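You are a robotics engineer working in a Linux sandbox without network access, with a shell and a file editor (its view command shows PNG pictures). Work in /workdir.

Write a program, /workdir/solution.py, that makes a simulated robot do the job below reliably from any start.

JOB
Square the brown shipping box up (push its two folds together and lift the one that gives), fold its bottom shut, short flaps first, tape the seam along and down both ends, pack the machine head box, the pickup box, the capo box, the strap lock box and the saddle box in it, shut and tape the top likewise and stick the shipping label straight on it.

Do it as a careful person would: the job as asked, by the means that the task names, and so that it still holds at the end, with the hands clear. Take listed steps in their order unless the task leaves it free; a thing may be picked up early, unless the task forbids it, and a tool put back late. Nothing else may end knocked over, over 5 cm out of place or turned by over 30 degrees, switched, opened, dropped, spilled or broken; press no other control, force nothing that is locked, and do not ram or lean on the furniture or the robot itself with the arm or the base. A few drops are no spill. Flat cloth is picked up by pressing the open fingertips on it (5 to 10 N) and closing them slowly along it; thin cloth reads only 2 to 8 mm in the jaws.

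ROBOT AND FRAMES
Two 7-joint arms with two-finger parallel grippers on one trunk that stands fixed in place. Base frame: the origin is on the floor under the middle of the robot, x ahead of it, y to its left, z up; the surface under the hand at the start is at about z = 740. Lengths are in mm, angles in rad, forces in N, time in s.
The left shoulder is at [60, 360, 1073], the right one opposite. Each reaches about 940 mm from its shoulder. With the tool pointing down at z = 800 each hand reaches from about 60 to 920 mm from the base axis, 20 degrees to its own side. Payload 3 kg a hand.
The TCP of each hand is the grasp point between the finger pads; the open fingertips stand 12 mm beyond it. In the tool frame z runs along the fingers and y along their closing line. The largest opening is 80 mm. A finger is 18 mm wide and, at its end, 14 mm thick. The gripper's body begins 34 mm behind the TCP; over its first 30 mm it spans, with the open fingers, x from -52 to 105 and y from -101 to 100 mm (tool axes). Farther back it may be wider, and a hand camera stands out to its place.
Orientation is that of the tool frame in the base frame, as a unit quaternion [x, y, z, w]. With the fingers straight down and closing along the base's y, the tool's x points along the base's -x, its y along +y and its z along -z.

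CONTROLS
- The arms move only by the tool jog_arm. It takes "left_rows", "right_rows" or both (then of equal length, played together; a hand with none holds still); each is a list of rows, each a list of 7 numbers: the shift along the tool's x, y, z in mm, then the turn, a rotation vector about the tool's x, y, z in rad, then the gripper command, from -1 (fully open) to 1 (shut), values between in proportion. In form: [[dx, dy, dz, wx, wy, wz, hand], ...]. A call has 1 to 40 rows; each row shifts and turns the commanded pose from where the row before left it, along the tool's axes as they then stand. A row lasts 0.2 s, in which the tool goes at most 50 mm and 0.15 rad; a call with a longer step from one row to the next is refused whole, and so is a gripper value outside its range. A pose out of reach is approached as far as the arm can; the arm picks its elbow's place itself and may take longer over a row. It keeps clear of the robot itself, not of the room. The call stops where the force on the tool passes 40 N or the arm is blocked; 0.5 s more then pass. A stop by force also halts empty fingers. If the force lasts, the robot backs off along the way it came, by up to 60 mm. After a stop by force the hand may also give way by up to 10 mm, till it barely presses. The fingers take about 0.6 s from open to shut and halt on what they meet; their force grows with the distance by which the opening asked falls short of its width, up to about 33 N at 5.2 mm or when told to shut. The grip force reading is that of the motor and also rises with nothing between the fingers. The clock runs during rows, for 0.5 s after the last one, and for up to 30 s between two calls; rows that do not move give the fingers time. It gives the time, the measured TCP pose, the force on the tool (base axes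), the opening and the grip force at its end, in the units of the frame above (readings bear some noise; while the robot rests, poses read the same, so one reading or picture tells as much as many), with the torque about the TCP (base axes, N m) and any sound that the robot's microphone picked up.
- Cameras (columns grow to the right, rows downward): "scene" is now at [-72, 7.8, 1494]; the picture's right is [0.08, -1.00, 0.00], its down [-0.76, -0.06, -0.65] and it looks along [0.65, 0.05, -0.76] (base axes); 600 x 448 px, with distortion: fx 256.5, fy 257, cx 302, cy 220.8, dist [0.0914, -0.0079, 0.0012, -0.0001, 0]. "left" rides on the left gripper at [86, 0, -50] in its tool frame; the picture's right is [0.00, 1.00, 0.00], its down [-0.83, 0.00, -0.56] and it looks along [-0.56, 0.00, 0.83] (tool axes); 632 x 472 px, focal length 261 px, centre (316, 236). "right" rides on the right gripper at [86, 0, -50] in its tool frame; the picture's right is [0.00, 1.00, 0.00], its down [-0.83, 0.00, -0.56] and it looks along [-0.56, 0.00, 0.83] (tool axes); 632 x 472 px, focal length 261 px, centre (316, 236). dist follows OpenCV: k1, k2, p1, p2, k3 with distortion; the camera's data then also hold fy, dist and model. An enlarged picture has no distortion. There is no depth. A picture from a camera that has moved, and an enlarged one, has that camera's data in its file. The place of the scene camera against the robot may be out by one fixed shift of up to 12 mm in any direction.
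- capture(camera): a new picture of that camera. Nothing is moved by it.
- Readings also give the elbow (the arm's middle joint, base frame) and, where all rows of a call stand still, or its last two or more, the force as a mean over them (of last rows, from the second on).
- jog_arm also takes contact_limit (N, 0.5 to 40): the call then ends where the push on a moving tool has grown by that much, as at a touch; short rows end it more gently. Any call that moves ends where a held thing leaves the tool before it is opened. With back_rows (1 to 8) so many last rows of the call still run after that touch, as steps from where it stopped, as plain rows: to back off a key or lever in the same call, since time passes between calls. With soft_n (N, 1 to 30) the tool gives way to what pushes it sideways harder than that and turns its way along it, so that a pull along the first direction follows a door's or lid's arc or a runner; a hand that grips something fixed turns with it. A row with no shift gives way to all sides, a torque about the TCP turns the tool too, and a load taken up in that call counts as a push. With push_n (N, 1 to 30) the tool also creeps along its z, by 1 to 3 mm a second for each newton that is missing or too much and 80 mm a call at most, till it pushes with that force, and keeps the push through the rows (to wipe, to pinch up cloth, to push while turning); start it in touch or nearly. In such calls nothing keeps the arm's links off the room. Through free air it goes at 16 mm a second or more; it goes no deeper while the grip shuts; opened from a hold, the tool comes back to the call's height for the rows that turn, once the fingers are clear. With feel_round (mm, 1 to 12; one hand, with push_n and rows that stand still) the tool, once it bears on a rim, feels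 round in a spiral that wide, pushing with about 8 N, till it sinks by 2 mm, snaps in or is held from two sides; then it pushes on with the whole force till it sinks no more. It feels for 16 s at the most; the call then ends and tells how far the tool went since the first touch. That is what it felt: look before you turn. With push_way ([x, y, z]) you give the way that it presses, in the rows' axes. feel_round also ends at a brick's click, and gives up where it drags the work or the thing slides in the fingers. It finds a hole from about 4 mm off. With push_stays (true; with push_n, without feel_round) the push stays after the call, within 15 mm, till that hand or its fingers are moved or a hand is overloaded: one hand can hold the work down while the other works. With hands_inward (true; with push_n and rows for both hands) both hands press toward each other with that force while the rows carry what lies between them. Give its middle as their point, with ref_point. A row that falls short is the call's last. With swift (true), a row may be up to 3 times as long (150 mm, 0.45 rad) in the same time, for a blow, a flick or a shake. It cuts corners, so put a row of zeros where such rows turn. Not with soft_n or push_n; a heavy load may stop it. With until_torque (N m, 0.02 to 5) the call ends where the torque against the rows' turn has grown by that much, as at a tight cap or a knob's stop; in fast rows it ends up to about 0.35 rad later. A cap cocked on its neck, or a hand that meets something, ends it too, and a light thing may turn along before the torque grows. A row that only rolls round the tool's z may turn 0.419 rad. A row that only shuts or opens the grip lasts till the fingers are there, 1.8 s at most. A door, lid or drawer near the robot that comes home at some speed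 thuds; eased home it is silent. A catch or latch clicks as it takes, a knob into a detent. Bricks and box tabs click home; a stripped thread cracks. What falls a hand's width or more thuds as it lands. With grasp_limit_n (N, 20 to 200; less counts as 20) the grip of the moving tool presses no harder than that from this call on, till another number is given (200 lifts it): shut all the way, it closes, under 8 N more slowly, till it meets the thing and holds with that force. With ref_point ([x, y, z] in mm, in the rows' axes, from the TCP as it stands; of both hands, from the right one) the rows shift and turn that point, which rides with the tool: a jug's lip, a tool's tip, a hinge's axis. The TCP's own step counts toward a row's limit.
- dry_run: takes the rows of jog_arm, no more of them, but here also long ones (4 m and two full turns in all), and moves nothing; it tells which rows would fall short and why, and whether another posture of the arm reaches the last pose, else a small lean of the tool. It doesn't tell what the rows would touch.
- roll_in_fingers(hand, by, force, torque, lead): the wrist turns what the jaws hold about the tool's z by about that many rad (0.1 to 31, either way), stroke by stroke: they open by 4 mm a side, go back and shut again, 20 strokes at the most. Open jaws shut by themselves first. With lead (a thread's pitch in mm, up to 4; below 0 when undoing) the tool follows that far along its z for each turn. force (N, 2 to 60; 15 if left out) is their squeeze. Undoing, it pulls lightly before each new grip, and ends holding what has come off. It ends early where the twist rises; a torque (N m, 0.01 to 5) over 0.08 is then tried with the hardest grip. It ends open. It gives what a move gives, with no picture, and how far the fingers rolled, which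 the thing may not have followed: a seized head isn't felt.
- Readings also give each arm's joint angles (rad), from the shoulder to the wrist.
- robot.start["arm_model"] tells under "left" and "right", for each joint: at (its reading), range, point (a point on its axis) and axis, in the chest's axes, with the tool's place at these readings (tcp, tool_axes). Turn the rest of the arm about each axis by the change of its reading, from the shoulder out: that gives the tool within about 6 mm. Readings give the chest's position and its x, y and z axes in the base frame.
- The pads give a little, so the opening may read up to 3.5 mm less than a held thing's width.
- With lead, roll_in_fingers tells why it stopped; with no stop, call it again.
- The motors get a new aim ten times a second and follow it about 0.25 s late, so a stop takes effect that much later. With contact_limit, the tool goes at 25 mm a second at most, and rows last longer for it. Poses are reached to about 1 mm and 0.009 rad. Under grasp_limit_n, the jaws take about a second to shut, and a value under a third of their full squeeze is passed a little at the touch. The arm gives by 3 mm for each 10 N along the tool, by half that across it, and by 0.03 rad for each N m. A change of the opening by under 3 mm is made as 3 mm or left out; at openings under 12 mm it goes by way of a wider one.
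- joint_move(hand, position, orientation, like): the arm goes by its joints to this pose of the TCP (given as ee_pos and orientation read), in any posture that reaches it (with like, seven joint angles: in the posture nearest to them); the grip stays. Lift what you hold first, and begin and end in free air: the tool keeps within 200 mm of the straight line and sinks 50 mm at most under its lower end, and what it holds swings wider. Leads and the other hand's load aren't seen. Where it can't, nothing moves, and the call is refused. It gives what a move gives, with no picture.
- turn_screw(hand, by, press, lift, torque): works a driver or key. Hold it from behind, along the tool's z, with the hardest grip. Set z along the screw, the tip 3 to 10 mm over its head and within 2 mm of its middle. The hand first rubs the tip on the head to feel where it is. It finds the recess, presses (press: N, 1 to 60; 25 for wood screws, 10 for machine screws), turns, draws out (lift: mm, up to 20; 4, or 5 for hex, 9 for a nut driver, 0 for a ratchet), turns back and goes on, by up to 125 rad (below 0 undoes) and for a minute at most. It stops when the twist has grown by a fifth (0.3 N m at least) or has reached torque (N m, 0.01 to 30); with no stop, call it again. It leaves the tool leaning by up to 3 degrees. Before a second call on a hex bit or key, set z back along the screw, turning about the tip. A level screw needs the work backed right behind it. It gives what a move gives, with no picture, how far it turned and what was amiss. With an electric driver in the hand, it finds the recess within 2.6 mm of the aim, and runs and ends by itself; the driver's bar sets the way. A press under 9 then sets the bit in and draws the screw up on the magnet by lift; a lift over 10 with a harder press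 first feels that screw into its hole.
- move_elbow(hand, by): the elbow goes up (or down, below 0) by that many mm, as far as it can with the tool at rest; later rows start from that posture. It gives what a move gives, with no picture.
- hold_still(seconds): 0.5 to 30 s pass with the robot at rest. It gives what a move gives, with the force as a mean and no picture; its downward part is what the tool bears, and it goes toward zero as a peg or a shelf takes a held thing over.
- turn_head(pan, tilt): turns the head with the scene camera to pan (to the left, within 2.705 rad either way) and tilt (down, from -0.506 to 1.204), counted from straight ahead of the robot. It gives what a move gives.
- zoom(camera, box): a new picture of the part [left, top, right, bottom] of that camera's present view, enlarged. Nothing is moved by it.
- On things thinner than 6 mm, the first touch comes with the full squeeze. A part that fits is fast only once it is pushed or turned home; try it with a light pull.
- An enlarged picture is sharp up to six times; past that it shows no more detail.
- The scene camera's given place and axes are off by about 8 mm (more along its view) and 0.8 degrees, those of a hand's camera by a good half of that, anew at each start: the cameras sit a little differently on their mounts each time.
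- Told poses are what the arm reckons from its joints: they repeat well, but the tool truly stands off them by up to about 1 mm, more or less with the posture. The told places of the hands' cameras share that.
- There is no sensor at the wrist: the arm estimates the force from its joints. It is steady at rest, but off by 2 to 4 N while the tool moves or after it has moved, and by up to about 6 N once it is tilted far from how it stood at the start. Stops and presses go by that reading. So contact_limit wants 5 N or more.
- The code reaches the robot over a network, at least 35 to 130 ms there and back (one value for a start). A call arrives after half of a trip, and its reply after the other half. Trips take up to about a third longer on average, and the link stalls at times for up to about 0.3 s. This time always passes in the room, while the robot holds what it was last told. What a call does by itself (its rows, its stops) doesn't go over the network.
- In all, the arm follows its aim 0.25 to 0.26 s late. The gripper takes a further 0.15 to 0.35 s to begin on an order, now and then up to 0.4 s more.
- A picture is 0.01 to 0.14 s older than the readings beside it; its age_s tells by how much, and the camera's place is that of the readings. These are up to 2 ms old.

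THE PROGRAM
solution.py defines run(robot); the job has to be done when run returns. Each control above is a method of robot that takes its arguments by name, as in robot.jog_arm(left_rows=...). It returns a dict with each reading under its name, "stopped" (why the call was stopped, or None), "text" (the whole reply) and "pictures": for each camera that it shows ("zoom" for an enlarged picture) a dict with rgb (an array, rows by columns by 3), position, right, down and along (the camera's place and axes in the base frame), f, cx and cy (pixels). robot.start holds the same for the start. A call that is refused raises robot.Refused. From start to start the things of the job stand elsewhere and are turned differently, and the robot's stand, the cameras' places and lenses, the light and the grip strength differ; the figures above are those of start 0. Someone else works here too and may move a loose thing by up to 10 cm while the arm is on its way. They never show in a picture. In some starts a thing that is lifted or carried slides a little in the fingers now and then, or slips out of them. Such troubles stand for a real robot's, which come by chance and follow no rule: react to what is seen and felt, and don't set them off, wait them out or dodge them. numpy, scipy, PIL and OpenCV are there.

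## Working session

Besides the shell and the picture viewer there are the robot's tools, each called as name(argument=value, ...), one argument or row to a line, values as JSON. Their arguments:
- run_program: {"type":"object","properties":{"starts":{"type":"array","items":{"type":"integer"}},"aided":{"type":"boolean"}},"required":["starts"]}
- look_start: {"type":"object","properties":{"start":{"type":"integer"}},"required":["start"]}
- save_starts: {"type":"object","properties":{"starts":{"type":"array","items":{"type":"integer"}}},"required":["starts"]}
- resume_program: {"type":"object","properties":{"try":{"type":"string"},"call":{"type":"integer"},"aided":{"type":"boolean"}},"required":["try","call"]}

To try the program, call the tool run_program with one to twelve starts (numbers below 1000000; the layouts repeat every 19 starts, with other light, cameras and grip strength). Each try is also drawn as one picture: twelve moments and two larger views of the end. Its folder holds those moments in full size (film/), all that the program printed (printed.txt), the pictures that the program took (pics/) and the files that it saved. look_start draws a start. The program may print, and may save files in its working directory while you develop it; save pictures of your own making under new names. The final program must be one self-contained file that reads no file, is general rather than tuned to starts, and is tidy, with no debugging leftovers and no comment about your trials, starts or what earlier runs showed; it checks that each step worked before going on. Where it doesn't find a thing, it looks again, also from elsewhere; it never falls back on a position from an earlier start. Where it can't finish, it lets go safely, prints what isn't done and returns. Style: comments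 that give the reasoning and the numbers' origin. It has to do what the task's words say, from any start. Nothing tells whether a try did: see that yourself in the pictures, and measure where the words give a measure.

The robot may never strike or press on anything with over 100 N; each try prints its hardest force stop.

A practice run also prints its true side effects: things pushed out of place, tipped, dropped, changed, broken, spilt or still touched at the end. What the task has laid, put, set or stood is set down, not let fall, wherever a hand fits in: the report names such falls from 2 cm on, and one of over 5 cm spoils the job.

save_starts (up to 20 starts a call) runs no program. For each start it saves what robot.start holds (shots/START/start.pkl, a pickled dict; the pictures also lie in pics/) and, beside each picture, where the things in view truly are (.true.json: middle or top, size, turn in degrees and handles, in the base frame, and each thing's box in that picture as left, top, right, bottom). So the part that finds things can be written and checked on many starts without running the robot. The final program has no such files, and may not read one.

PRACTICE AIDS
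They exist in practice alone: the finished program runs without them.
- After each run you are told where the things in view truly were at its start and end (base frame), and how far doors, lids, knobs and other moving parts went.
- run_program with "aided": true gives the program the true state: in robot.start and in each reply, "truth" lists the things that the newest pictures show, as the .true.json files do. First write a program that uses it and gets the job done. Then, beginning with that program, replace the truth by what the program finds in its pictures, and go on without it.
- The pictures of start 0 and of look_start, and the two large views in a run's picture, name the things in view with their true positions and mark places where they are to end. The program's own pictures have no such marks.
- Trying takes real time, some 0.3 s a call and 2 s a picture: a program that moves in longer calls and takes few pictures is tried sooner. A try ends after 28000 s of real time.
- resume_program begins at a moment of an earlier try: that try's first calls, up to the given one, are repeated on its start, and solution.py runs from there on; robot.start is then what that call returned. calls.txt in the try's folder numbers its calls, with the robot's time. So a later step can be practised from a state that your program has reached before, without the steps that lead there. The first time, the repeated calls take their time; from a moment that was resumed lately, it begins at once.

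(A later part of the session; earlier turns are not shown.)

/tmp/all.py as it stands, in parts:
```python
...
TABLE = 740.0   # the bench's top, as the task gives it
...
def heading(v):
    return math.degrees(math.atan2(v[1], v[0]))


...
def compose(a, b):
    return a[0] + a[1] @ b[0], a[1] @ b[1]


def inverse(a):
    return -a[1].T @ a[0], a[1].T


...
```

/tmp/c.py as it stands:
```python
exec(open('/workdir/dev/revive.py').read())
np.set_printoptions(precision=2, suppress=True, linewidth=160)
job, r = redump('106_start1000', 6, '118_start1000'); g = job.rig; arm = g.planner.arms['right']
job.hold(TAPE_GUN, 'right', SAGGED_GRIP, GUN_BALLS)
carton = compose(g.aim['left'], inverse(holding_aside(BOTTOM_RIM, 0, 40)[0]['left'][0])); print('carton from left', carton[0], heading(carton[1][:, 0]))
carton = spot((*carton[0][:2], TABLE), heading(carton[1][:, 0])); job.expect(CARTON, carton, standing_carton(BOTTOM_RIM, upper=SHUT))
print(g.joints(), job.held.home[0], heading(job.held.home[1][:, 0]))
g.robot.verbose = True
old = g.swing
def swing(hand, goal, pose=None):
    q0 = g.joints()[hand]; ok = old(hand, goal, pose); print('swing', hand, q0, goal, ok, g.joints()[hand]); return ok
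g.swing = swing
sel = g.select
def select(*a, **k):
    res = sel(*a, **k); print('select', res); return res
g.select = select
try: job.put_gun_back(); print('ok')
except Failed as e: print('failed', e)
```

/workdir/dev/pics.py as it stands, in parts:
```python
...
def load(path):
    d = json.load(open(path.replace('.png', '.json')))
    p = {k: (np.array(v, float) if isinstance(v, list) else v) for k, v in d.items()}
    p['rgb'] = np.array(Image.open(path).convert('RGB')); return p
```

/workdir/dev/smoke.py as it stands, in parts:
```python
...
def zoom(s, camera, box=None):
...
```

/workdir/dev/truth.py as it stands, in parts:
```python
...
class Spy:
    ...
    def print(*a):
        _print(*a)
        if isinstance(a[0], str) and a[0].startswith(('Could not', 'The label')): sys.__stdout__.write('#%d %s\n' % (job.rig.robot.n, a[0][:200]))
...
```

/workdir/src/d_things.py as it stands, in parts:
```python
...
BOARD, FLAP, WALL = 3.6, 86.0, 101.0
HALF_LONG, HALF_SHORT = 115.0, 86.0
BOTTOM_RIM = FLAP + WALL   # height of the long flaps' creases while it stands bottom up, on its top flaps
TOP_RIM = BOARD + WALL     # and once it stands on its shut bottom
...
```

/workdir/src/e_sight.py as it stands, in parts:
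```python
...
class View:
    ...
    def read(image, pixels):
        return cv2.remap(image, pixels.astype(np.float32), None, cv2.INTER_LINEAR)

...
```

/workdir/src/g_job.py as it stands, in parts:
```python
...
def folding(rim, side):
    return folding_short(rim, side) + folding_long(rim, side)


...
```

```bash
cd /workdir && cat dev/mid.py | head -60; ls -la runs/124_start1025/pics | head; ls runs/124_start1025/pics | wc -l; cat dev/truth.py | head -80; cat mk.sh
```

```text
"""the state in mid taping, from a harness run's log"""
exec(open('/workdir/dev/c.py').read())
src = open('/workdir/dev/truth.py').read(); exec(src[src.index('def plain'):src.index('def true_carton')])
def replies(d):
    out = {}
    with open(d + '/log.pkl', 'rb') as f:
        while True:
            try: n, name, r, *kw = pickle.load(f)
            except EOFError: return out
            if not isinstance(r, str) and 'left_joint angles' in r: out[n] = {k: v for k, v in r.items() if k not in ('pictures', 'truth')}
def at(d, step, look, call, R):
    st = rich(pickle.load(open(d + '/step_%02d.pkl' % step, 'rb'))); robot = Fake(st['layout']); robot.start = st['start']
    robot.arms = {h: Arm(robot.start['arm_model'][h], np.array(robot.start['chest position'])) for h in HANDS}
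    job = Job(robot); g = job.rig; lk = rich(pickle.load(open(d + '/look_%04d.pkl' % look, 'rb')))
    job.things.update(lk['things']); g.room.wall, g.room.front = st['wall'], st['front']; job.__dict__.update(st['job'])
    g.reply = R[call]; robot.q = {h: np.array(R[call][h + '_joint angles']) for h in HANDS}; g.aim = {h: g.pose(h) for h in HANDS}; robot.aim = dict(g.aim)
    robot.w = {h: R[call][h + '_grip_width'] for h in HANDS}; robot.inhand['right'] = 22; g.jaws = {'left': 80, 'right': 0}
    job.carry('right', SAGGED_GRIP, GUN_BALLS); return job
total 57568
drwxr-xr-x 2 agent agent  12288 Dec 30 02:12 .
drwxr-xr-x 4 agent agent   4096 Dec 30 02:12 ..
-rw-r--r-- 1 agent agent    195 Jan  1  1970 000_left.json
-rw-r--r-- 1 agent agent 360286 Jan  1  1970 000_left.png
-rw-r--r-- 1 agent agent    194 Jan  1  1970 000_right.json
-rw-r--r-- 1 agent agent 430535 Jan  1  1970 000_right.png
-rw-r--r-- 1 agent agent    271 Jan  1  1970 000_scene.json
-rw-r--r-- 1 agent agent 432475 Jan  1  1970 000_scene.png
-rw-r--r-- 1 agent agent    192 Jan  1  1970 005_zoom.json
278

# ---- development: aided harness
import copy, sys, re
FROM = None      # (run folder, step) to resume from
UNTIL = 99; SKIP = ()
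SAVE = True
TRUTH = {}
def tline():
    out = []
    for n, t in TRUTH.items():
        if n == 'brown shipping box': out.append('BOX %s y%s t%s' % (t['centre'], t['yaw'], t['tilt']))
        elif n.startswith('brown shipping box ') and 'now' in t and 'back wall' not in n and abs(t['now']) > 1.5: out.append(''.join(w[0] for w in n.split()[3:]) + ':%g' % t['now'])
    return ' '.join(sorted(out))
REPLAY = None    # (run, call): feed that run's replies up to the call
def run_dir(run): return glob.glob('/workdir/runs/%03d_start%s' % (run if isinstance(run, tuple) else (run, '*')))[0]
def packed(r):
    if isinstance(r, str): return r
    return dict(r, pictures={c: dict(p, rgb=cv2.imencode('.png', np.ascontiguousarray(p['rgb']))[1].tobytes()) for c, p in r.get('pictures', {}).items()})
def unpack(r):
    if isinstance(r, str): return r
    return dict(r, pictures={c: dict(p, rgb=cv2.imdecode(np.frombuffer(p['rgb'], np.uint8), 1)) for c, p in r.get('pictures', {}).items()})
def read_log(run):
    out = {}
    with open(run_dir(run) + '/log.pkl', 'rb') as f:
        while True:
            try: n, name, r, *_ = pickle.load(f)
            except EOFError: return out
            out[n] = (name, r)
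class Spy:
    def __init__(s, robot, n=0): s.robot = robot; s.start = robot.start; s.Refused = robot.Refused; s.n = n; s.last = robot.start; s.log = open('log.pkl', 'wb'); s.old = {n: x for n, x in read_log(REPLAY[0]).items() if n <= REPLAY[1]} if REPLAY else {}
    def __getattr__(s, name):
        f = getattr(s.robot, name)
        def call(**kw):
            if s.n + 1 in s.old:
                was, r = s.old[s.n + 1]; assert was == name, ('replay differs', s.n + 1, was, name); r = unpack(r)
            else:
                try: r = f(**kw)
                except s.Refused as e: r = str(e)
            s.n += 1; pickle.dump((s.n, name, packed(r), kw), s.log); s.log.flush()
            if isinstance(r, str): print('   REFUSED', name, r[:200]); raise s.Refused(r)
            for t in r.get('truth', []): TRUTH[t['name']] = t
            if 'left_joint angles' in r:
                s.last = r
                extra = [l for l in r['text'].split('\n') if l and not (l.split(':')[0] in r and l.startswith(('left', 'right', 'clock', 'chest', 'head', 'stops so far', 'hardest press')))]
                if extra: print('   NOTE #%d' % s.n, name, [e[:200] for e in extra])
                if name == 'move_elbow': print('   elbow #%d' % s.n, kw, r[kw['hand'] + '_joint angles'], r[kw['hand'] + '_elbow'], r[kw['hand'] + '_contact_force'])
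                if name == 'joint_move':
                    d = np.abs(np.array(r[kw['hand'] + '_joint angles']) - kw['like']).max()
                    if d > 0.1: print('   posture off by %.2f' % d)
            return r
        return call
def plain(x):
    if isinstance(x, SmallBox): return {'__box': tuple(x)}
    if isinstance(x, Held): return {'__held': plain(tuple(x))}
    if isinstance(x, Solid): return {'__solid': dict(x.__dict__)}
    if isinstance(x, Unknown): return {'__unknown': dict(x.__dict__)}
    if isinstance(x, dict): return {k: plain(v) for k, v in x.items()}
    if isinstance(x, (list, tuple)): return type(x)(plain(v) for v in x)
    return x
def rich(x):
    if isinstance(x, dict) and '__box' in x: return SmallBox(*x['__box'])
    if isinstance(x, dict) and '__held' in x: return Held(*rich(x['__held']))
    if isinstance(x, dict) and '__unknown' in x: u = Unknown((), ()); u.__dict__.update(x['__unknown']); return u
    if isinstance(x, dict) and '__solid' in x: d = x['__solid']; return Solid(d['pose'][0], d['half'], d['colour'], d['pose'][1], d['round'], d.get('vague', False))
    if isinstance(x, dict): return {k: rich(v) for k, v in x.items()}
    if isinstance(x, (list, tuple)): return type(x)(rich(v) for v in x)
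    return x
def true_carton(pose, shear, lying):
    """(pose, shear) of the carton by the truth, in the frame nearest to the expected one"""
    t = TRUTH.get('brown shipping box'); w = TRUTH.get('brown shipping box left wall', {}).get('now'); b = TRUTH.get('brown shipping box back wall', {}).get('now')
    if w is None and b is not None: w = 180 - b
    if t is None: return None
    if lying: return compose(spot([*t['centre'][:2], TABLE], t['yaw']), spot((-115, 0, 0))), w or shear
    h = heading(pose[1][:, 0]); yaw = h + wrap(t['yaw'] - h, 180); R = rot(Z, yaw)
    s = shear if w is None else min((w, 180 - w), key=lambda a: abs(a - shear) + (0 if a == w else 0.01))
    if w is not None and abs(w - 90) < 15: s = w if (t['centre'][2] > 830) else 180 - w
    c = np.array([*t['centre'][:2], TABLE]); d = R @ (HALF_SHORT * rot(Z, s) @ X + BOARD / 2 * Y)
    return (min((c + d, c - d), key=lambda p: np.linalg.norm(p - pose[0])), R), s
def pack_view(v): return dict(rgb=cv2.imencode('.png', v.raw)[1].tobytes(), pic=v.pic, balls=v.balls, camera=v.camera, error=v.error.values.copy(), mat=v.mat)
_View = View.__init__; SHOWN = []
#!/bin/bash
# ./mk.sh 'python lines' : development build with the harness;  ./mk.sh final : the plain program
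cd /workdir
if [ "$1" == final ]; then cat src/*.py > solution.py; else (cat src/*.py dev/world.py dev/truth.py; for a in "$@"; do if [ -f "$a" ]; then cat "$a"; else echo "$a"; fi; done) > solution.py; fi
python3 -m py_compile solution.py; date
```

View /workdir/runs/124_start1025/film/10_340s.png

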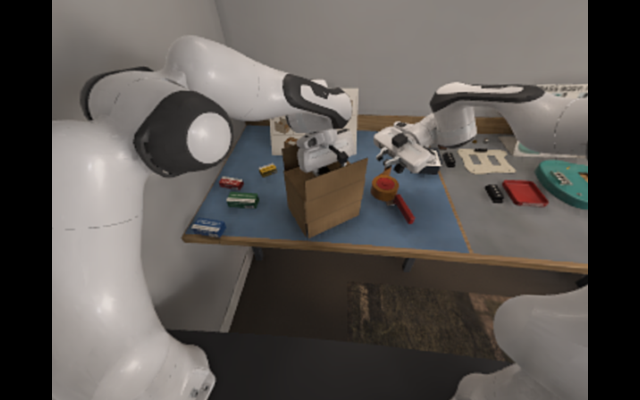

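```bash
cd /workdir && ls runs/124_start1025/pics | grep png | sed 's/.png//' | tr '\n' ' ' | cut -c1-1600; echo; grep -n "zoom\|capture" runs/124_start1025/calls.txt | wc -l; for n in 153 160 162 168 169 170 179 ; do cat runs/124_start1025/pics/${n}_zoom.json | cut -c1-220; echo; done; grep -n "def take" -A22 src/c_rig.py; grep -n "work" src/g_job.py | head -30
```

```text
000_left 000_right 000_scene 005_zoom 006_zoom 007_zoom 008_zoom 009_zoom 010_zoom 011_zoom 013_zoom 014_zoom 015_zoom 016_zoom 017_zoom 018_zoom 019_zoom 020_zoom 022_zoom 023_zoom 024_zoom 025_zoom 030_zoom 033_zoom 040_zoom 044_zoom 048_zoom 050_zoom 057_zoom 058_zoom 059_zoom 067_zoom 068_zoom 069_zoom 078_zoom 079_zoom 080_zoom 082_zoom 083_zoom 084_zoom 095_zoom 096_zoom 097_zoom 098_zoom 099_zoom 100_zoom 101_zoom 102_zoom 109_zoom 110_zoom 111_zoom 119_zoom 120_zoom 121_zoom 122_zoom 123_zoom 124_zoom 125_zoom 126_zoom 127_zoom 128_zoom 129_zoom 138_zoom 139_zoom 140_zoom 148_zoom 149_zoom 151_zoom 152_zoom 153_zoom 154_zoom 155_zoom 156_zoom 157_zoom 158_zoom 159_zoom 160_zoom 161_zoom 162_zoom 168_zoom 169_zoom 170_zoom 179_zoom 180_zoom 181_zoom 182_zoom 183_zoom 184_zoom 185_zoom 186_zoom 187_zoom 188_zoom 189_zoom 195_zoom 196_zoom 197_zoom 201_zoom 202_zoom 203_zoom 225_zoom 226_zoom 227_zoom 228_zoom 229_zoom 230_zoom 231_zoom 232_zoom 235_zoom 236_zoom 237_zoom 238_zoom 239_zoom 240_zoom 241_zoom 242_zoom 244_zoom 245_zoom 246_zoom 247_zoom 248_zoom 249_zoom 250_zoom 251_zoom 253_zoom 254_zoom 255_zoom 256_zoom 257_zoom 258_zoom 259_zoom 260_zoom 262_zoom 263_zoom 265_zoom 266_zoom 267_zoom 268_zoom 269_zoom 270_zoom 

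136
{"position": [-67.6, 8.2, 1500.4], "right": [0.0849, -0.9964, 0.0], "down": [-0.71, -0.0605, -0.7016], "along": [0.6991, 0.0596, -0.7126], "f": 922.1, "cx": 45.7, "cy": 221.2, "age_s": 0.045}

{"position": [-67.6, 8.2, 1500.4], "right": [0.0849, -0.9964, 0.0], "down": [-0.71, -0.0605, -0.7016], "along": [0.6991, 0.0596, -0.7126], "f": 716.6, "cx": 337.7, "cy": 251.5, "age_s": 0.033}

{"position": [684.5, 1.8, 1099.0], "right": [-0.9794, -0.2019, -0.0037], "down": [-0.169, 0.8097, 0.5619], "along": [-0.1104, 0.551, -0.8272], "f": 260.9, "cx": 316.0, "cy": 236.0, "age_s": 0.031}

{"position": [-67.6, 8.2, 1500.4], "right": [0.0849, -0.9964, 0.0], "down": [-0.71, -0.0605, -0.7016], "along": [0.6991, 0.0596, -0.7126], "f": 716.6, "cx": 338.9, "cy": 251.5, "age_s": 0.026}

{"position": [517.3, 250.1, 1128.4], "right": [0.5763, 0.8172, -0.0003], "down": [0.6753, -0.476, 0.5633], "along": [0.4603, -0.3249, -0.8262], "f": 260.9, "cx": 316.0, "cy": 236.0, "age_s": 0.039}

{"position": [702.3, -78.8, 1127.4], "right": [-0.5779, -0.8161, -0.002], "down": [-0.675, 0.4767, 0.5633], "along": [-0.4588, 0.3269, -0.8262], "f": 260.9, "cx": 316.0, "cy": 236.0, "age_s": 0.021}

{"position": [-67.6, 8.1, 1500.4], "right": [0.0849, -0.9964, 0.0], "down": [-0.71, -0.0605, -0.7016], "along": [0.6991, 0.0596, -0.7126], "f": 614.8, "cx": 257.6, "cy": 226.3, "age_s": 0.037}

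74:    def take(self, widths, squeeze=200):
75-        """Shuts the hands on things {hand: width}; tells whether each holds something that wide."""
76-        self.grip({hand: 0 for hand in widths}, grasp_limit_n=squeeze)
77-        return all(self.holds(hand, width) for hand, width in widths.items())
78-
79-    def holds(self, hand, width):
80-        # The pads give by up to 3.5 mm; empty jaws read nothing.
81-        return max(width - 5, 0.6) < self.opening(hand) < width + 4
82-
83-    def press(self, hand, way, force, most):
84-        """Edges a hand along a way until it pushes with that force; returns how far it went.
85-
86-        The force is estimated from the joints and is only steady at rest, with an offset that depends
87-        on the last move. So it is read between steps, against its value after the first of them.
88-        """
89-        start, gone, idle = self.aim[hand], 1.5, None
90-        while gone <= most:
91-            self.move({hand: [shifted(start, gone * way)] * 2})
92-            idle = self.force(hand) if idle is None else idle
93-            missing = force - (idle - self.force(hand)) @ way
94-            if missing < 0.1 * force:
95-                return gone
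96-            gone += float(np.clip(0.35 * missing, 1.5, 3.0))   # the arm gives by 0.3 mm or more for each N
59:        self.work = {}     # where the carton is yet to be shut, for each height of its rim
112:    # ---- room to work in
144:    def work_place(self, rim):
169:        """Where the gun lies, then free places close by, those farthest from the work first.
193:                    work, reserves = zip(*(self.work_place(rim) for rim in (BOTTOM_RIM, TOP_RIM)))
194:                    options.append((min(least, *reserves), pose, work))
197:        self.spare, self.gun_place, work = max(options, key=lambda option: option[0], default=(-1, None, None))
200:        self.work = dict(zip((BOTTOM_RIM, TOP_RIM), work))
216:        """Whether a small box would hinder the work on the carton, or be harder to take from beside that."""
218:        gap = min(solid.gaps(local(pose, work[0] + 10 * Z)) for work in self.work.values())
220:        with self.room.supposing({CARTON: (self.work[TOP_RIM], standing_carton(TOP_RIM)), **packed}):
226:            return self.squaring_reserve() < enough or (gap < WORK_RADIUS and BOTTOM_RIM in self.work
227:                                                        and self.reserve_at(self.work[BOTTOM_RIM], BOTTOM_RIM) < enough)
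270:        rig, work = self.rig, self.work[rim]
273:            CARTON, lambda *sides: overbending(rim, self.shear, beyond, self.relative(CARTON, work), sides),
283:        self.expect(CARTON, work)
360:        del self.work[BOTTOM_RIM]
508:        """A place for the held box off the work, where the hand can take it upright; failing that, its old one."""
514:                    np.linalg.norm(point - work[0]) > WORK_RADIUS + box.length / 2 for work in self.work.values()):
522:            with self.room.supposing({"work": (self.work[TOP_RIM], standing_carton(TOP_RIM))}):
665:        """Someone else works here too: if things have been moved, or a step has failed, the way is cleared again."""
669:        if self.work and failed and self.shear <= OPENED:
671:        if self.work and (self.sight.look_round() or failed):
675:        """Gets the hands off the work after a step has gone wrong, and puts down what they hold."""
```

```bash
cd /workdir && python3 - <<'E'
from PIL import Image
d='runs/124_start1025/pics/'
ns=[195,196,197,201,202,203,225,226,227]
W=Image.new('RGB',(3*480,3*360))
for k,n in enumerate(ns):
    im=Image.open(d+'%d_zoom.png'%n).convert('RGB'); im.thumbnail((480,360)); W.paste(im,((k%3)*480,(k//3)*360))
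W.save('/tmp/m.png')
E
for n in 195 196 197 201 202 203; do cut -c1-220 runs/124_start1025/pics/${n}_zoom.json; echo; done; sed -n 140,203p src/g_job.py; sed -n 660,720p src/g_job.py; cat src/h_run.py
```

```text
{"position": [-67.6, 8.2, 1500.4], "right": [0.0849, -0.9964, 0.0], "down": [-0.71, -0.0605, -0.7016], "along": [0.6991, 0.0596, -0.7126], "f": 614.8, "cx": 257.6, "cy": 226.3, "age_s": 0.038}

{"position": [471.5, 64.6, 1172.9], "right": [-0.5842, 0.8116, 0.0007], "down": [0.7987, 0.5748, 0.1783], "along": [0.1443, 0.1046, -0.984], "f": 260.9, "cx": 316.0, "cy": 236.0, "age_s": 0.044}

{"position": [729.4, -195.5, 932.8], "right": [-0.81, -0.5864, 0.0038], "down": [0.2794, -0.3801, 0.8818], "along": [-0.5156, 0.7153, 0.4717], "f": 260.9, "cx": 316.0, "cy": 236.0, "age_s": 0.04}

{"position": [-67.6, 8.1, 1500.4], "right": [0.0848, -0.9964, 0.0], "down": [-0.71, -0.0604, -0.7016], "along": [0.6991, 0.0595, -0.7126], "f": 614.8, "cx": 257.6, "cy": 226.3, "age_s": 0.043}

{"position": [520.1, -1.3, 1052.6], "right": [-0.4876, 0.6878, 0.5379], "down": [0.8583, 0.4907, 0.1506], "along": [-0.1603, 0.5351, -0.8294], "f": 260.9, "cx": 316.0, "cy": 236.0, "age_s": 0.036}

{"position": [699.5, -157.6, 933.4], "right": [-0.8151, -0.5793, 0.0039], "down": [0.2761, -0.3824, 0.8818], "along": [-0.5094, 0.7198, 0.4717], "f": 260.9, "cx": 316.0, "cy": 236.0, "age_s": 0.045}

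                    break
        self.carry("right")
        return least

    def work_place(self, rim):
        """A free place for the carton at which the arms can shut it, and what they have to spare there."""
        ranked = []
        for point in grid(BEST_PLACE, 120, 24):
            for turn in (0, -2.5, 2.5):
                pose = spot(point, best_heading(point, rim) + turn)
                space = self.room.space(pose, (END, SIDE), [CARTON])
                # The corners sweep 25 when it is turned, and a hand wants 80. One corner may jut over the bench's edge.
                if space > 25 and self.room.inside(point) > 120:
                    ranked.append((np.linalg.norm(point - BEST_PLACE) + 12 * abs(turn) + max(0, 80 - space) / 2, pose))
        best = (None, -1)
        for tried, (_, pose) in enumerate(sorted(ranked, key=lambda r: r[0])[:24]):
            reserve = self.reserve_at(pose, rim, best[1] + 0.05)
            if reserve > best[1] + 0.06:
                best = (pose, reserve)
            if best[1] > AMPLE - 0.03 * tried:   # the longer the search, the less will do
                break
        return best

    def squaring_reserve(self):
        if self.shear > OPENED:
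            return 9
        return self.reserve(CARTON, [squaring(offset) for offset in SQUARING_OFFSETS], SQUARING_JAWS)

    def gun_places(self):
        """Where the gun lies, then free places close by, those farthest from the work first.

        Within 38 mm and 18 degrees it still counts as being in its place.
        """
        home, middle, places = self.where(TAPE_GUN), spot((-141.5, 50.5, 0)), []
        outline = np.vstack([solid.pose[0] + solid.edges(20)[0] for solid in GUN])
        for way in range(0, 360, 45):
            for turn in (0, -18, 18):
                pose = compose(home, compose(middle, compose(spot(38 * rot(Z, way) @ X, turn), inverse(middle))))
                gap = self.room.gaps(place(pose, outline), 0, [BENCH, TAPE_GUN]).min()
                if gap > 8 and self.room.inside(place(pose, GUN[2].pose[0])) > 0:
                    places.append((np.linalg.norm(place(pose, GUN[0].pose[0]) - BEST_PLACE) - abs(turn), pose))
        return [home] + [pose for _, pose in sorted(places, key=lambda p: -p[0])]

    def make_room(self):
        """Chooses where the carton is to be shut, and clears the gun and the small boxes out of the way.

        What lies behind that place can only be reached as long as the carton is flat.
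        """
        options = []
        for pose in self.gun_places():
            with self.room.supposing({TAPE_GUN: (pose, GUN), **dict.fromkeys(GOODS)}):
                least = min(self.squaring_reserve(), self.reserve(TAPE_GUN, [fetching_gun(GUN_GRIP)], {"right": 50}))
                if least > 0 or least > -1 and not options:
                    work, reserves = zip(*(self.work_place(rim) for rim in (BOTTOM_RIM, TOP_RIM)))
                    options.append((min(least, *reserves), pose, work))
                    if max(option[0] for option in options) > 0.1 - 0.1 * len(options) or len(options) == 6:
                        break
        self.spare, self.gun_place, work = max(options, key=lambda option: option[0], default=(-1, None, None))
        if self.spare <= -1:
            raise Failed("there is no free place at which the arms can shut the carton")
        self.work = dict(zip((BOTTOM_RIM, TOP_RIM), work))
        if self.gun_place is not self.where(TAPE_GUN):
            self.drag_gun(self.gun_place)
        self.clear_goods()
                ("tape its top", self.tape_seam, TOP_RIM),
                ("lay the label on it", self.lay_label),
                ("press the label down", self.press_label)]

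    def review(self, failed):
        """Someone else works here too: if things have been moved, or a step has failed, the way is cleared again."""
        for name in GOODS.keys() & self.dropped.keys():
            self.see_lie(name)
            del self.dropped[name]
        if self.work and failed and self.shear <= OPENED:
            self.see_opening()
        if self.work and (self.sight.look_round() or failed):
            (self.clear_goods if self.shear > OPENED else self.make_room)()

    def let_go(self):
        """Gets the hands off the work after a step has gone wrong, and puts down what they hold."""
        rig = self.rig
        rig.reply = rig.robot.hold_still(seconds=1)   # emptied jaws take a moment to shut
        if self.held and self.held.name != SHIPPING_LABEL and rig.opening(self.held.hand) < 10:
            self.dropped[self.held.name] = self.held.home
            self.release(self.held.home)   # it is sought when it is next wanted
        for hand in ("right", "left"):
            rig.back_off(hand, holding=bool(self.held) and hand == self.held.hand)
        if self.held and self.held.name != SHIPPING_LABEL:
            (self.put_gun_back if self.held.name == TAPE_GUN else self.set_down)()
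        rig.park()

    def do(self, what, step, *arguments):
        """Tries a step up to six times; tells whether it is done."""
        troubles = (Failed, self.rig.robot.Refused)
        for tried in range(6):
            try:
                if tried:
                    self.let_go()
                self.review(failed=tried > 0)
                step(*arguments)
                return True
            except troubles as trouble:
                print(f"Could not {what}: {trouble}.")
        with suppress(*troubles):
            self.let_go()
        return False


def run(robot):
    job = Job(robot)
    steps = job.steps()
    while steps and job.do(*steps[0]):
        del steps[0]
    if steps:
        print("Not done:", ", ".join(what for what, *_ in steps) + ".")
```

View /tmp/m.png

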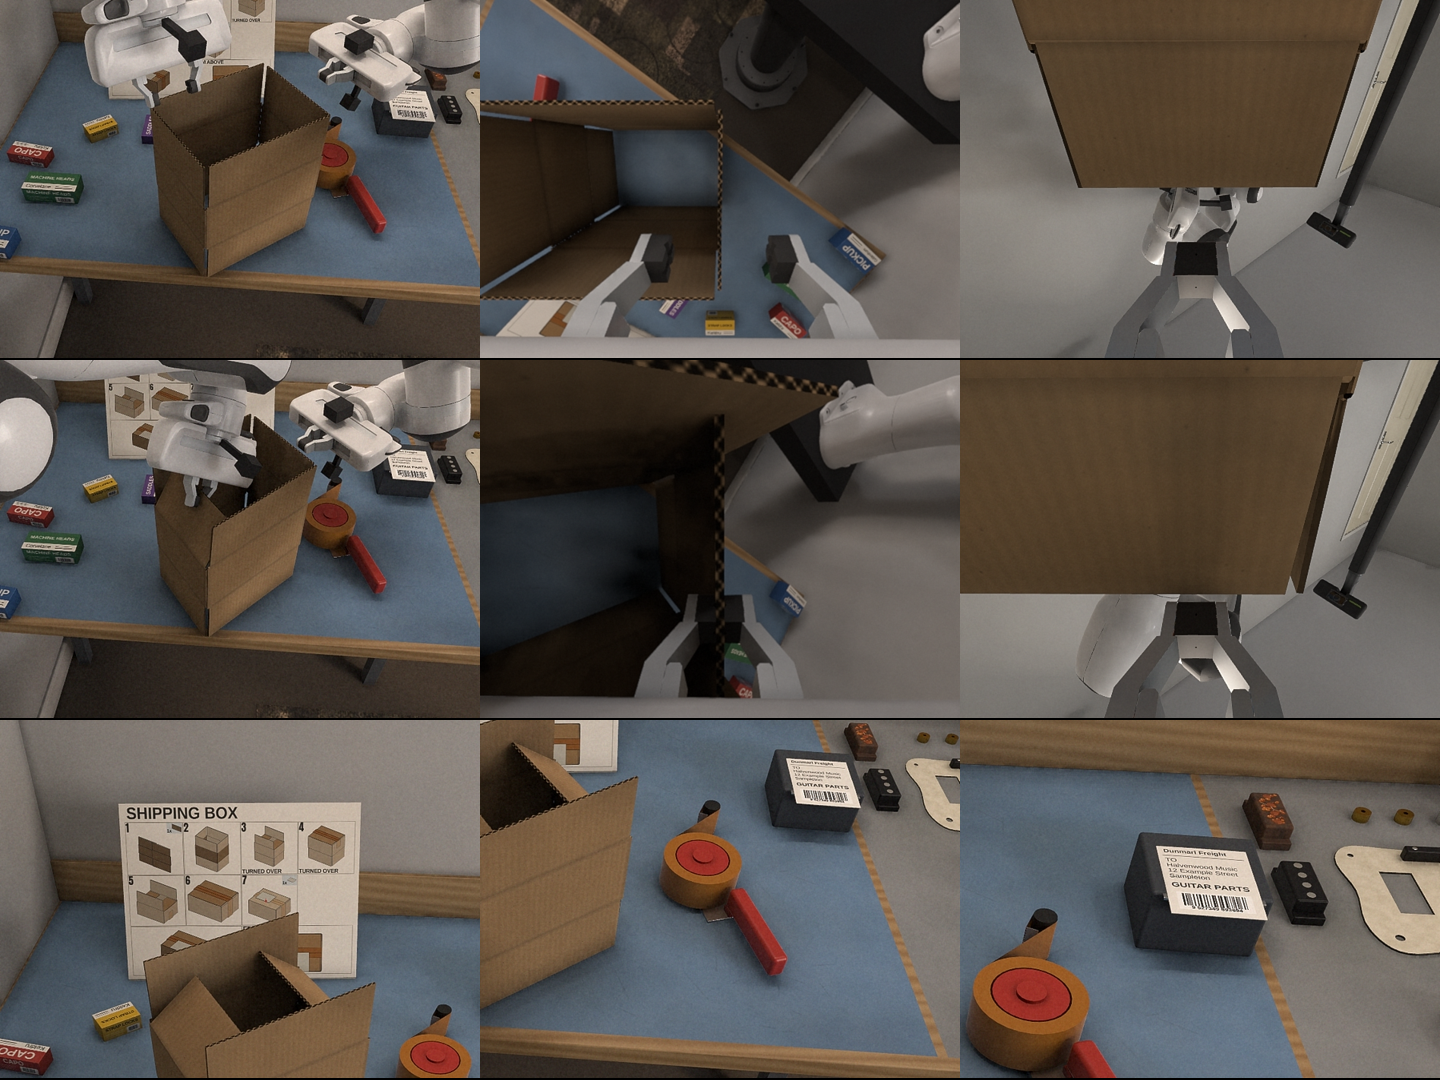

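```bash
cd /workdir && cat > solution.py <<'E'
import pickle
def run(robot):
    s = robot.start
    print(s['text'][:1500])
    for cam in ('scene', 'left', 'right'):
        r = robot.capture(camera=cam)
        for t in r.get('truth', []):
            if 'shipping box' in t['name']: print(cam, {k: t[k] for k in t if k in ('name', 'centre', 'yaw', 'tilt', 'now')})
    robot.zoom(camera='scene', box=[200, 90, 420, 290])
E
```

```text
(no output)
```

resume_program(
  try="runs/124_start1025",
  call=185,
  aided=true,
)

```text
start 1025: the program ran to its end; ended at 336 s after 4 calls; force stops 0; side effects: post carton left bottom is still touched; post carton right bottom is still touched; post carton front bottom is still touched; picture: runs/125_start1025/film.png
truly, at the start (base frame, mm): brown shipping box middle [600.0, 176.0, 742.0], turned -78.0 degrees; machine head box middle [629.0, 375.0, 759.0], turned -90.0 degrees; brown shipping box inside top [557.0, 166.0, 829.0], turned -78.0 degrees; pickup box middle [488.0, 454.0, 758.0], turned -96.0 degrees; capo box middle [729.0, 457.0, 754.0], turned 81.0 degrees; strap lock box middle [829.0, 322.0, 755.0], turned 127.0 degrees; saddle box middle [867.0, 141.0, 752.0], turned 34.0 degrees; shipping label middle [901.0, -388.0, 815.0], turned -92.0 degrees; brown shipping box back bottom flap middle [545.0, -12.0, 752.0], turned to 0.0 degrees (shut 90.0, open 0.0); brown shipping box left bottom flap middle [506.0, 185.0, 749.0], turned to 0.0 degrees (shut 90.0, open 0.0); brown shipping box left wall middle [594.0, 204.0, 749.0], turned to 2.0 degrees (shut 90.0, open 0.0); brown shipping box front bottom flap middle [508.0, 156.0, 742.0], turned to 0.0 degrees (shut 90.0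, open 0.0); brown shipping box back wall middle [637.0, 8.0, 752.0], turned to 178.0 degrees (shut 90.0, open 0.0); brown shipping box left top flap middle [683.0, 223.0, 749.0], turned to 0.0 degrees (shut 90.0, open 0.0); brown shipping box front top flap middle [693.0, 196.0, 742.0], turned to 0.0 degrees (shut 90.0, open 0.0)
truly, at the end (base frame, mm): brown shipping box middle [543.0, 4.0, 877.0], turned -55.0 degrees; machine head box middle [629.0, 375.0, 759.0], turned -90.0 degrees; brown shipping box inside top [615.0, 53.0, 922.0], turned -55.0 degrees; pickup box middle [488.0, 454.0, 758.0], turned -96.0 degrees; capo box middle [729.0, 457.0, 754.0], turned 81.0 degrees; strap lock box middle [829.0, 322.0, 755.0], turned 127.0 degrees; shipping label middle [901.0, -388.0, 815.0], turned -92.0 degrees; brown shipping box right bottom flap middle [660.0, -9.0, 925.0], turned to 88.4 degrees (shut 90.0, open 0.0); brown shipping box front bottom flap middle [541.0, 2.0, 972.0], turned to -3.5 degrees (shut 90.0, open 0.0); brown shipping box left bottom flap middle [574.0, 110.0, 925.0], turned to 89.2 degrees (shut 90.0, open 0.0); brown shipping box back bottom flap middle [692.0, 98.0, 972.0], turned to -1.4 degrees (shut 90.0, open 0.0); brown shipping box right wall middle [683.0, -45.0, 877.0], turned to 87.8 degrees (shut 90.0, open 0.0); brown shipping box back wall middle [691.0, 98.0, 877.0], turned to 92.2 degrees (shut 90.0, open 0.0); brown shipping box left wall middle [551.0, 147.0, 877.0], turned to 87.8 degrees (shut 90.0, open 0.0); brown shipping box front top flap middle [543.0, 4.0, 783.0], turned to -0.1 degrees (shut 90.0, open 0.0); brown shipping box back top flap middle [691.0, 97.0, 783.0], turned to 0.9 degrees (shut 90.0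, open 0.0)
truly, parts that move: brown shipping box back bottom flap turns from 90 (shut) to 0 (open) degrees: 0 at the start, -12.2 to 0 on the way, -1.4 at the end; brown shipping box left bottom flap turns from 90 (shut) to 0 (open) degrees: 0 at the start, -0.1 to 89.8 on the way, 89.2 at the end; brown shipping box left wall turns from 90 (shut) to 0 (open) degrees: 2 at the start, 2 to 99.3 on the way, 87.8 at the end; brown shipping box front bottom flap turns from 90 (shut) to 0 (open) degrees: 0 at the start, -3.5 to 3 on the way, -3.5 at the end; brown shipping box back wall turns from 90 (shut) to 0 (open) degrees: 178 at the start, 80.7 to 178 on the way, 92.2 at the end; brown shipping box left top flap turns from 90 (shut) to 0 (open) degrees: 0 at the start, -0.8 to 0 on the way, -0.8 at the end; brown shipping box front top flap turns from 90 (shut) to 0 (open) degrees: 0 at the start, -0.8 to 1.8 on the way, -0.1 at the end; brown shipping box back top flap turns from 90 (shut) to 0 (open) degrees: 0 at the start, 0 to 1.9 on the way, 0.9 at the end
me': 'brown shipping box left bottom flap', 'centre': [574.0, 110.0, 925.0], 'now': 89.2}
scene {'name': 'brown shipping box back bottom flap', 'centre': [692.0, 98.0, 972.0], 'now': -1.4}
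scene {'name': 'brown shipping box back wall', 'centre': [691.0, 98.0, 877.0], 'now': 92.2}
scene {'name': 'brown shipping box left wall', 'centre': [551.0, 147.0, 877.0], 'now': 87.8}
scene {'name': 'brown shipping box front top flap', 'centre': [543.0, 4.0, 783.0], 'now': -0.1}
scene {'name': 'brown shipping box back top flap', 'centre': [691.0, 97.0, 783.0], 'now': 0.9}
left {'name': 'brown shipping box', 'centre': [543.0, 4.0, 877.0], 'yaw': -55.0, 'tilt': 90}
left {'name': 'brown shipping box inside', 'yaw': -55.0}
left {'name': 'brown shipping box right bottom flap', 'centre': [660.0, -9.0, 925.0], 'now': 88.4}
left {'name': 'brown shipping box front bottom flap', 'centre': [541.0, 2.0, 972.0], 'now': -3.5}
left {'name': 'brown shipping box left bottom flap', 'centre': [574.0, 110.0, 925.0], 'now': 89.2}
left {'name': 'brown shipping box back bottom flap', 'centre': [692.0, 98.0, 972.0], 'now': -1.4}
left {'name': 'brown shipping box right wall', 'centre': [683.0, -45.0, 877.0], 'now': 87.8}
left {'name': 'brown shipping box back wall', 'centre': [691.0, 98.0, 877.0], 'now': 92.2}
left {'name': 'brown shipping box left wall', 'centre': [551.0, 147.0, 877.0], 'now': 87.8}
left {'name': 'brown shipping box front top flap', 'centre': [543.0, 4.0, 783.0], 'now': -0.1}
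right {'name': 'brown shipping box', 'centre': [543.0, 4.0, 877.0], 'yaw': -55.0, 'tilt': 90}
right {'name': 'brown shipping box inside', 'yaw': -55.0}
right {'name': 'brown shipping box right bottom flap', 'centre': [660.0, -9.0, 925.0], 'now': 88.4}
right {'name': 'brown shipping box front bottom flap', 'centre': [541.0, 2.0, 972.0], 'now': -3.5}
right {'name': 'brown shipping box left bottom flap', 'centre': [574.0, 110.0, 925.0], 'now': 89.2}
right {'name': 'brown shipping box back bottom flap', 'centre': [692.0, 98.0, 972.0], 'now': -1.4}
right {'name': 'brown shipping box right wall', 'centre': [683.0, -45.0, 877.0], 'now': 87.8}
right {'name': 'brown shipping box back wall', 'centre': [691.0, 98.0, 877.0], 'now': 92.2}
right {'name': 'brown shipping box left wall', 'centre': [551.0, 147.0, 877.0], 'now': 87.8}
right {'name': 'brown shipping box front top flap', 'centre': [543.0, 4.0, 783.0], 'now': -0.1}
right {'name': 'brown shipping box back top flap', 'centre': [691.0, 97.0, 783.0], 'now': 0.9}
```

```bash
cd /workdir && ./mk.sh final && head -24 runs/125_start1025/printed.txt | cut -c1-200; ls runs/125_start1025/pics; python3 - <<'E'
from PIL import Image
import glob
fs=sorted(glob.glob('runs/125_start1025/pics/*.png'))[-4:]
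W=Image.new('RGB',(1280,960))
for k,f in enumerate(fs):
    im=Image.open(f).convert('RGB'); im.thumbnail((640,480)); W.paste(im,((k%2)*640,(k//2)*480))
W.save('/tmp/m.png')
E
```

```text
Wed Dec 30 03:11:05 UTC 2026
clock: 335.1
left_ee_pos: [613.7, 25.5, 941.2]
left_orientation: [-0.298, 0.932, -0.066, -0.197]
left_contact_force: [-1.3, -0.5, 6.1]
left_mean force: [-1.53, 0.61, 6.15]
left_torque: [0.1, 0.12, -0.23]
left_grip_width: 79.7
left_finger_force: 0.5
left_joint angles: [0.375, 0.55, 0.086, 1.62, 0.347, 1.199, 0.909]
left_elbow: [276.0, 266.9, 1298.9]
right_ee_pos: [602.7, -108.0, 982.1]
right_orientation: [0.706, -0.362, -0.542, -0.278]
right_contact_force: [3.8, 1.5, 0.4]
right_mean force: [3.05, 0.27, 0.64]
right_torque: [0.0, 0.03, 0.35]
right_grip_width: 0.0
right_finger_force: 19.6
right_joint angles: [-0.654, 0.951, 1.012, 1.679, 0.445, 1.408, -2.061]
right_elbow: [326.9, -476.9, 1221.0]
right joints allow a turn about the tool's z of: [4.363, -2.094]
chest position: [-0.2, -0.1, 1073.2]
chest axes: [[1.0, 0.0, 0.0001], [0.0, 1.0, 0.0], [-0.0001, 0.0, 1.0]]
head pan, tilt: [0.086, 0.792]
scene {'name': 'brown shipping box', 'centre': [543.0, 4.0, 877.0], 'yaw': -55.0, 'tilt': 90}
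213_scene.json
213_scene.png
214_left.json
214_left.png
215_right.json
215_right.png
216_zoom.json
216_zoom.png
```

View /tmp/m.png

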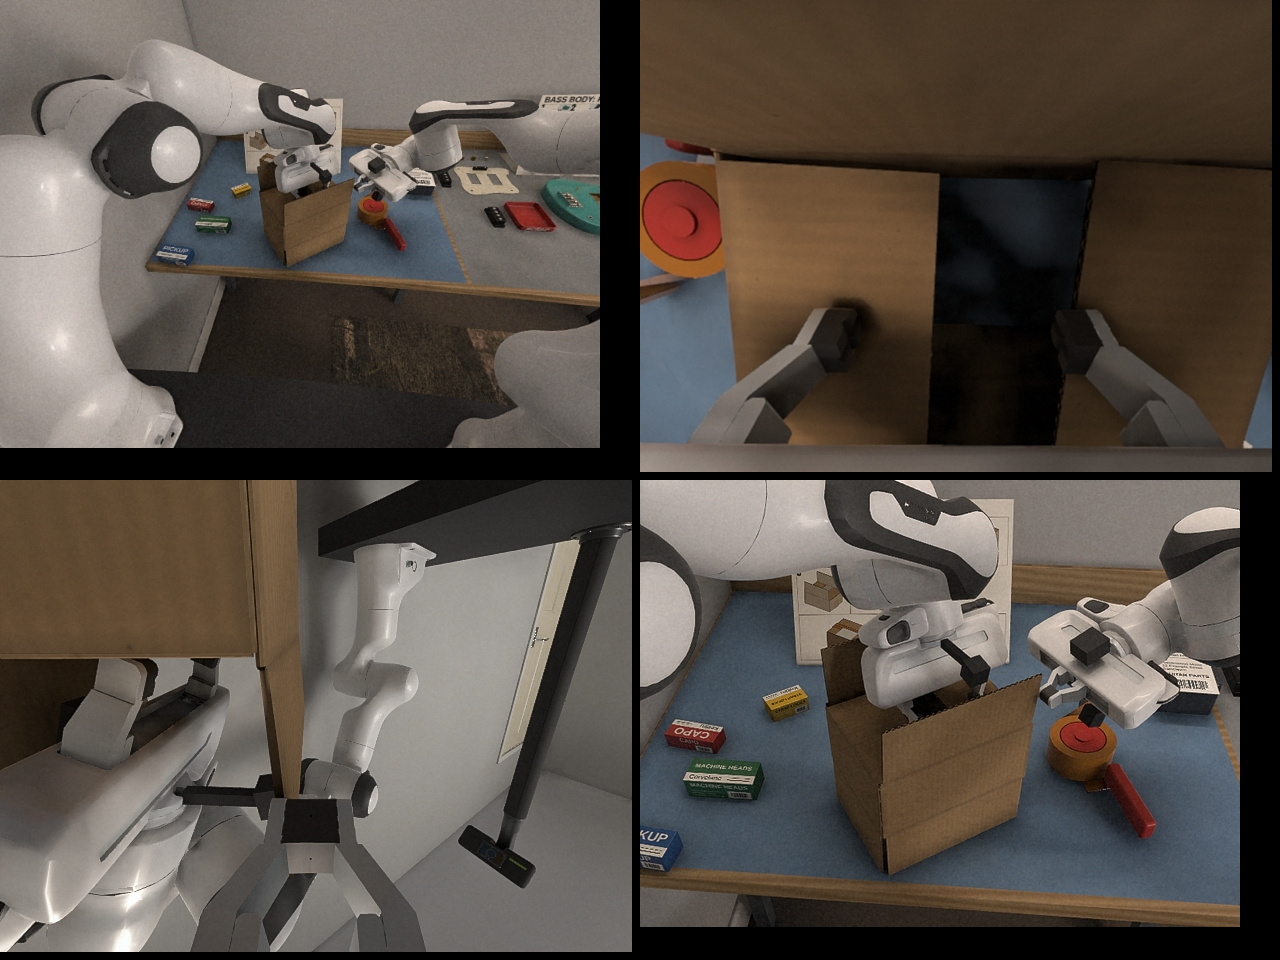

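```bash
cd /workdir && cat dev/c.py | head -30; grep -n "def look\b" -A50 src/e_sight.py | head -120; grep -n "^GENTLY" src/*.py; grep -n "def approach" -A32 src/g_job.py
```

```text
import sys
sys.argv=['x']; __name__='m'
exec(open('/workdir/dev/fake.py').read())
def setup(n, rim, pose=None):
    robot = Fake(n); job = Job(robot); job.sight.survey()
    for k in GOODS: del job.things[k]
    job.things[CARTON] = (pose or spot((515, 45, TABLE), -46), standing_carton(rim)); return job
330:    def look(self, name, shape=None, guesses=((),), cameras=None):
331-        """Looks at a thing, and round about if it is not at its noted place. Notes and gives its fit, or gives None.
332-
333-        With a shape, the angles that this is made from are measured too, starting from each of the guesses.
334-        """
335-        pose, solids = self.things[name]
336-        views, hull, models = self.round_about(name, cameras), corners(pose, solids), []
337-        reach = np.clip(np.ptp(hull, axis=0).max() / 12, 16, 32)
338-
339-        def attempt(pose, angles):
340-            if not any(model.share() > SURE for model in models):
341-                models.append(Model(name, pose, shape or (lambda: solids), angles))
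342-                self.fit(views, models[-1], (reach, reach / 2, 5, 3))
343-
344-        for angles in guesses:
345-            attempt(pose, angles)
346-        best = max(models, key=Model.share)
347-        if best.share() < SURE:
348-            for other in self.sweep(views, name, grid(np.array([*hull.mean(axis=0)[:2], hull[:, 2].min()]), STRAY, 8)):
349-                attempt(other, guesses[0])
350-            # A thing only counts as moved on a clear sight of it: an arm may just hide its noted place.
351-            best = max([best] + [model for model in models if model.share() > best.share() + 0.1
352-                                 and model.share() > 0.6 and model.matched > 150], key=Model.share)
353-        if best.share() > SEEN:
354-            best.views, self.things[name] = views, (best.pose(), best.solids())
355-            return best
356-        return None
357-
358-    def scan(self, name, cameras, *form):
359-        """Looks at the places on the whole bench that are most like a thing; gives its fit or None."""
360-        noted, found = self.things[name], []
361-        for pose in self.sweep(self.over_bench(cameras), name, self.on_mat()):
362-            if not any(model.share() > SURE or apart(pose, model.pose())[0] < 60 for model in found):
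363-                self.things[name] = (pose, noted[1])
364-                found += filter(None, [self.look(name, *form, cameras=cameras)])
365-        best = max(found, key=Model.share, default=None)
366-        self.things[name] = (best.pose(), best.solids()) if best else noted
367-        return best
368-
369-    def face(self, hand, point, yaw):
370-        """Brings a hand's camera high over a point, looking a little towards a heading."""
371-        self.rig.ready({(turn, tilt): viewing(hand, self.mounts[hand], point, yaw + turn, 350, tilt)
372-                        for turns in ((0, 20, -20, 40, -40), (80, -80)) for tilt in (25, 35, 15) for turn in turns}, {})
373-
374-    def seek(self, name, *form):
375-        """Searches for a thing with the head, the arms out of its way, and then with each hand from above.
376-
377-        Looking ahead, the hands see their halves of the bench; looking inwards, what the carton hides.
378-        """
379-        self.rig.park()
380-        found = self.scan(name, ["scene"], *form)
src/c_rig.py:5:GENTLY = 3.5                      # the step at which a hand lands; at 12 the arm's swing alone strikes with 40 N
94:    def approach(self, name, plan, keys, jaws):
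95-        """Brings the hands before a thing for the best of the plans plan(*key), and looks at it from there.
96-
97-        If the thing has been moved meanwhile, this starts over. Returns the key and the phases.
98-        """
99-        hidden = False   # from before it, though it has been seen in its place from elsewhere
100-        for _ in range(4):
101-            before = self.where(name)
102-            key = self.rig.ready({key: within(before, plan(*key)) for key in keys}, jaws, [name])
103-            gone = not self.sight.look(name) and not hidden
104-            if gone:
105-                self.sight.seek(name)
106-            stayed = np.all(np.less(apart(before, self.where(name)), (15, 6)))
107-            phases, hidden = within(self.where(name), plan(*key)), gone and stayed
108-            if stayed and not gone and not self.rig.unfit(phases):
109-                return key, phases
110-        raise Failed(f"the {name} does not stay in its place")
111-
112-    # ---- room to work in
113-
114-    def reserve(self, name, plans, jaws):
115-        """What the arms would have to spare in the best of some plans on a thing."""
116-        plans = {k: within(self.where(name), plan) for k, plan in enumerate(plans)}
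117-        return self.rig.select(plans, jaws, [name], ample=AMPLE)[0]
118-
119-    def reserve_at(self, pose, rim, to_beat=-1):
120-        """The least that the arms would have to spare in shutting the carton there, and in turning it over."""
121-        def reserves():
122-            self.expect(CARTON, solids=standing_carton(rim, upper=AJAR))
123-            yield self.reserve(TAPE_GUN, [fetching_gun(GUN_GRIP)], {"right": 50})
124-            if rim == BOTTOM_RIM:
125-                yield self.reserve(CARTON, [flipping(goal - heading(pose[1][:, 0])) for goal in FLIP_HEADINGS],
126-                                   {"left": 80, "right": 80})
```

```bash
cd /workdir && cat > /tmp/a.py <<'E'
exec(open('/workdir/dev/c.py').read())
import json
from scipy.spatial.transform import Rotation as Rt
def tool_from_cam(f):
    j=json.load(open(f)); Rc=np.array([j['right'],j['down'],j['along']]).T
    Ct=np.array([[0,1,0],[-0.829,0,-0.559],[-0.559,0,0.829]]).T
    R=Rc@Ct.T; return np.array(j['position'])-R@np.array([86,0,-50.]),R
def believed(tool,rel):
    p=compose(tool,inverse(rel)); return p[0].round(1),round(heading(p[1][:,0]),1),round(np.degrees(np.arccos(min(1,p[1][2,2]))),1)
d='runs/124_start1025/pics/'
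for side in (-1,1):
    ph=folding(BOTTOM_RIM,side)
    print('side',side)
    print(' over  L',believed(tool_from_cam(d+'196_zoom.json'),ph[0]['left'][-1]),' R',believed(tool_from_cam(d+'197_zoom.json'),ph[0]['right'][-1]))
    print(' bent  L',believed(tool_from_cam(d+'202_zoom.json'),ph[2]['left'][-1]),' R',believed(tool_from_cam(d+'203_zoom.json'),ph[1]['right'][-1]))
    L=(np.array([613.7,25.5,941.2]),Rt.from_quat([-0.298,0.932,-0.066,-0.197]).as_matrix()); R=(np.array([602.7,-108.0,982.1]),Rt.from_quat([0.706,-0.362,-0.542,-0.278]).as_matrix())
    print(' end   L',believed(L,ph[4]['left'][-1]),' R',believed(R,ph[6]['right'][-1]))
print(HALF_LONG,HALF_SHORT,BOTTOM_RIM,TOP_RIM,FLAP,BOARD,TABLE)
E
python3 /tmp/a.py
```

```text
side -1
 over  L (array([588. ,   4.9, 740.9]), -54.3, np.float64(0.9))  R (array([585. ,   2.7, 740.2]), -54.1, np.float64(0.8))
 bent  L (array([589.5,   2.5, 742.3]), -54.8, np.float64(1.1))  R (array([584.6,   2.7, 740.6]), -54.6, np.float64(0.8))
 end   L (array([613.9,  24.3, 742.6]), -54.5, np.float64(0.3))  R (array([614.4,  26.2, 740.2]), -54.3, np.float64(0.0))
side 1
 over  L (array([588. ,   4.9, 740.9]), -54.3, np.float64(0.9))  R (array([ 556.4,   45.5, 1242.8]), -54.0, np.float64(168.1))
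 bent  L (array([589.5,   2.5, 742.3]), -54.8, np.float64(1.1))  R (array([ 555.8,   46.7, 1253.3]), -54.5, np.float64(168.1))
 end   L (array([613.9,  24.3, 742.6]), -54.5, np.float64(0.3))  R (array([ 409.3,   10.7, 1140.8]), -54.3, np.float64(150.0))
115.0 86.0 187.0 104.6 86.0 3.6 740.0
```

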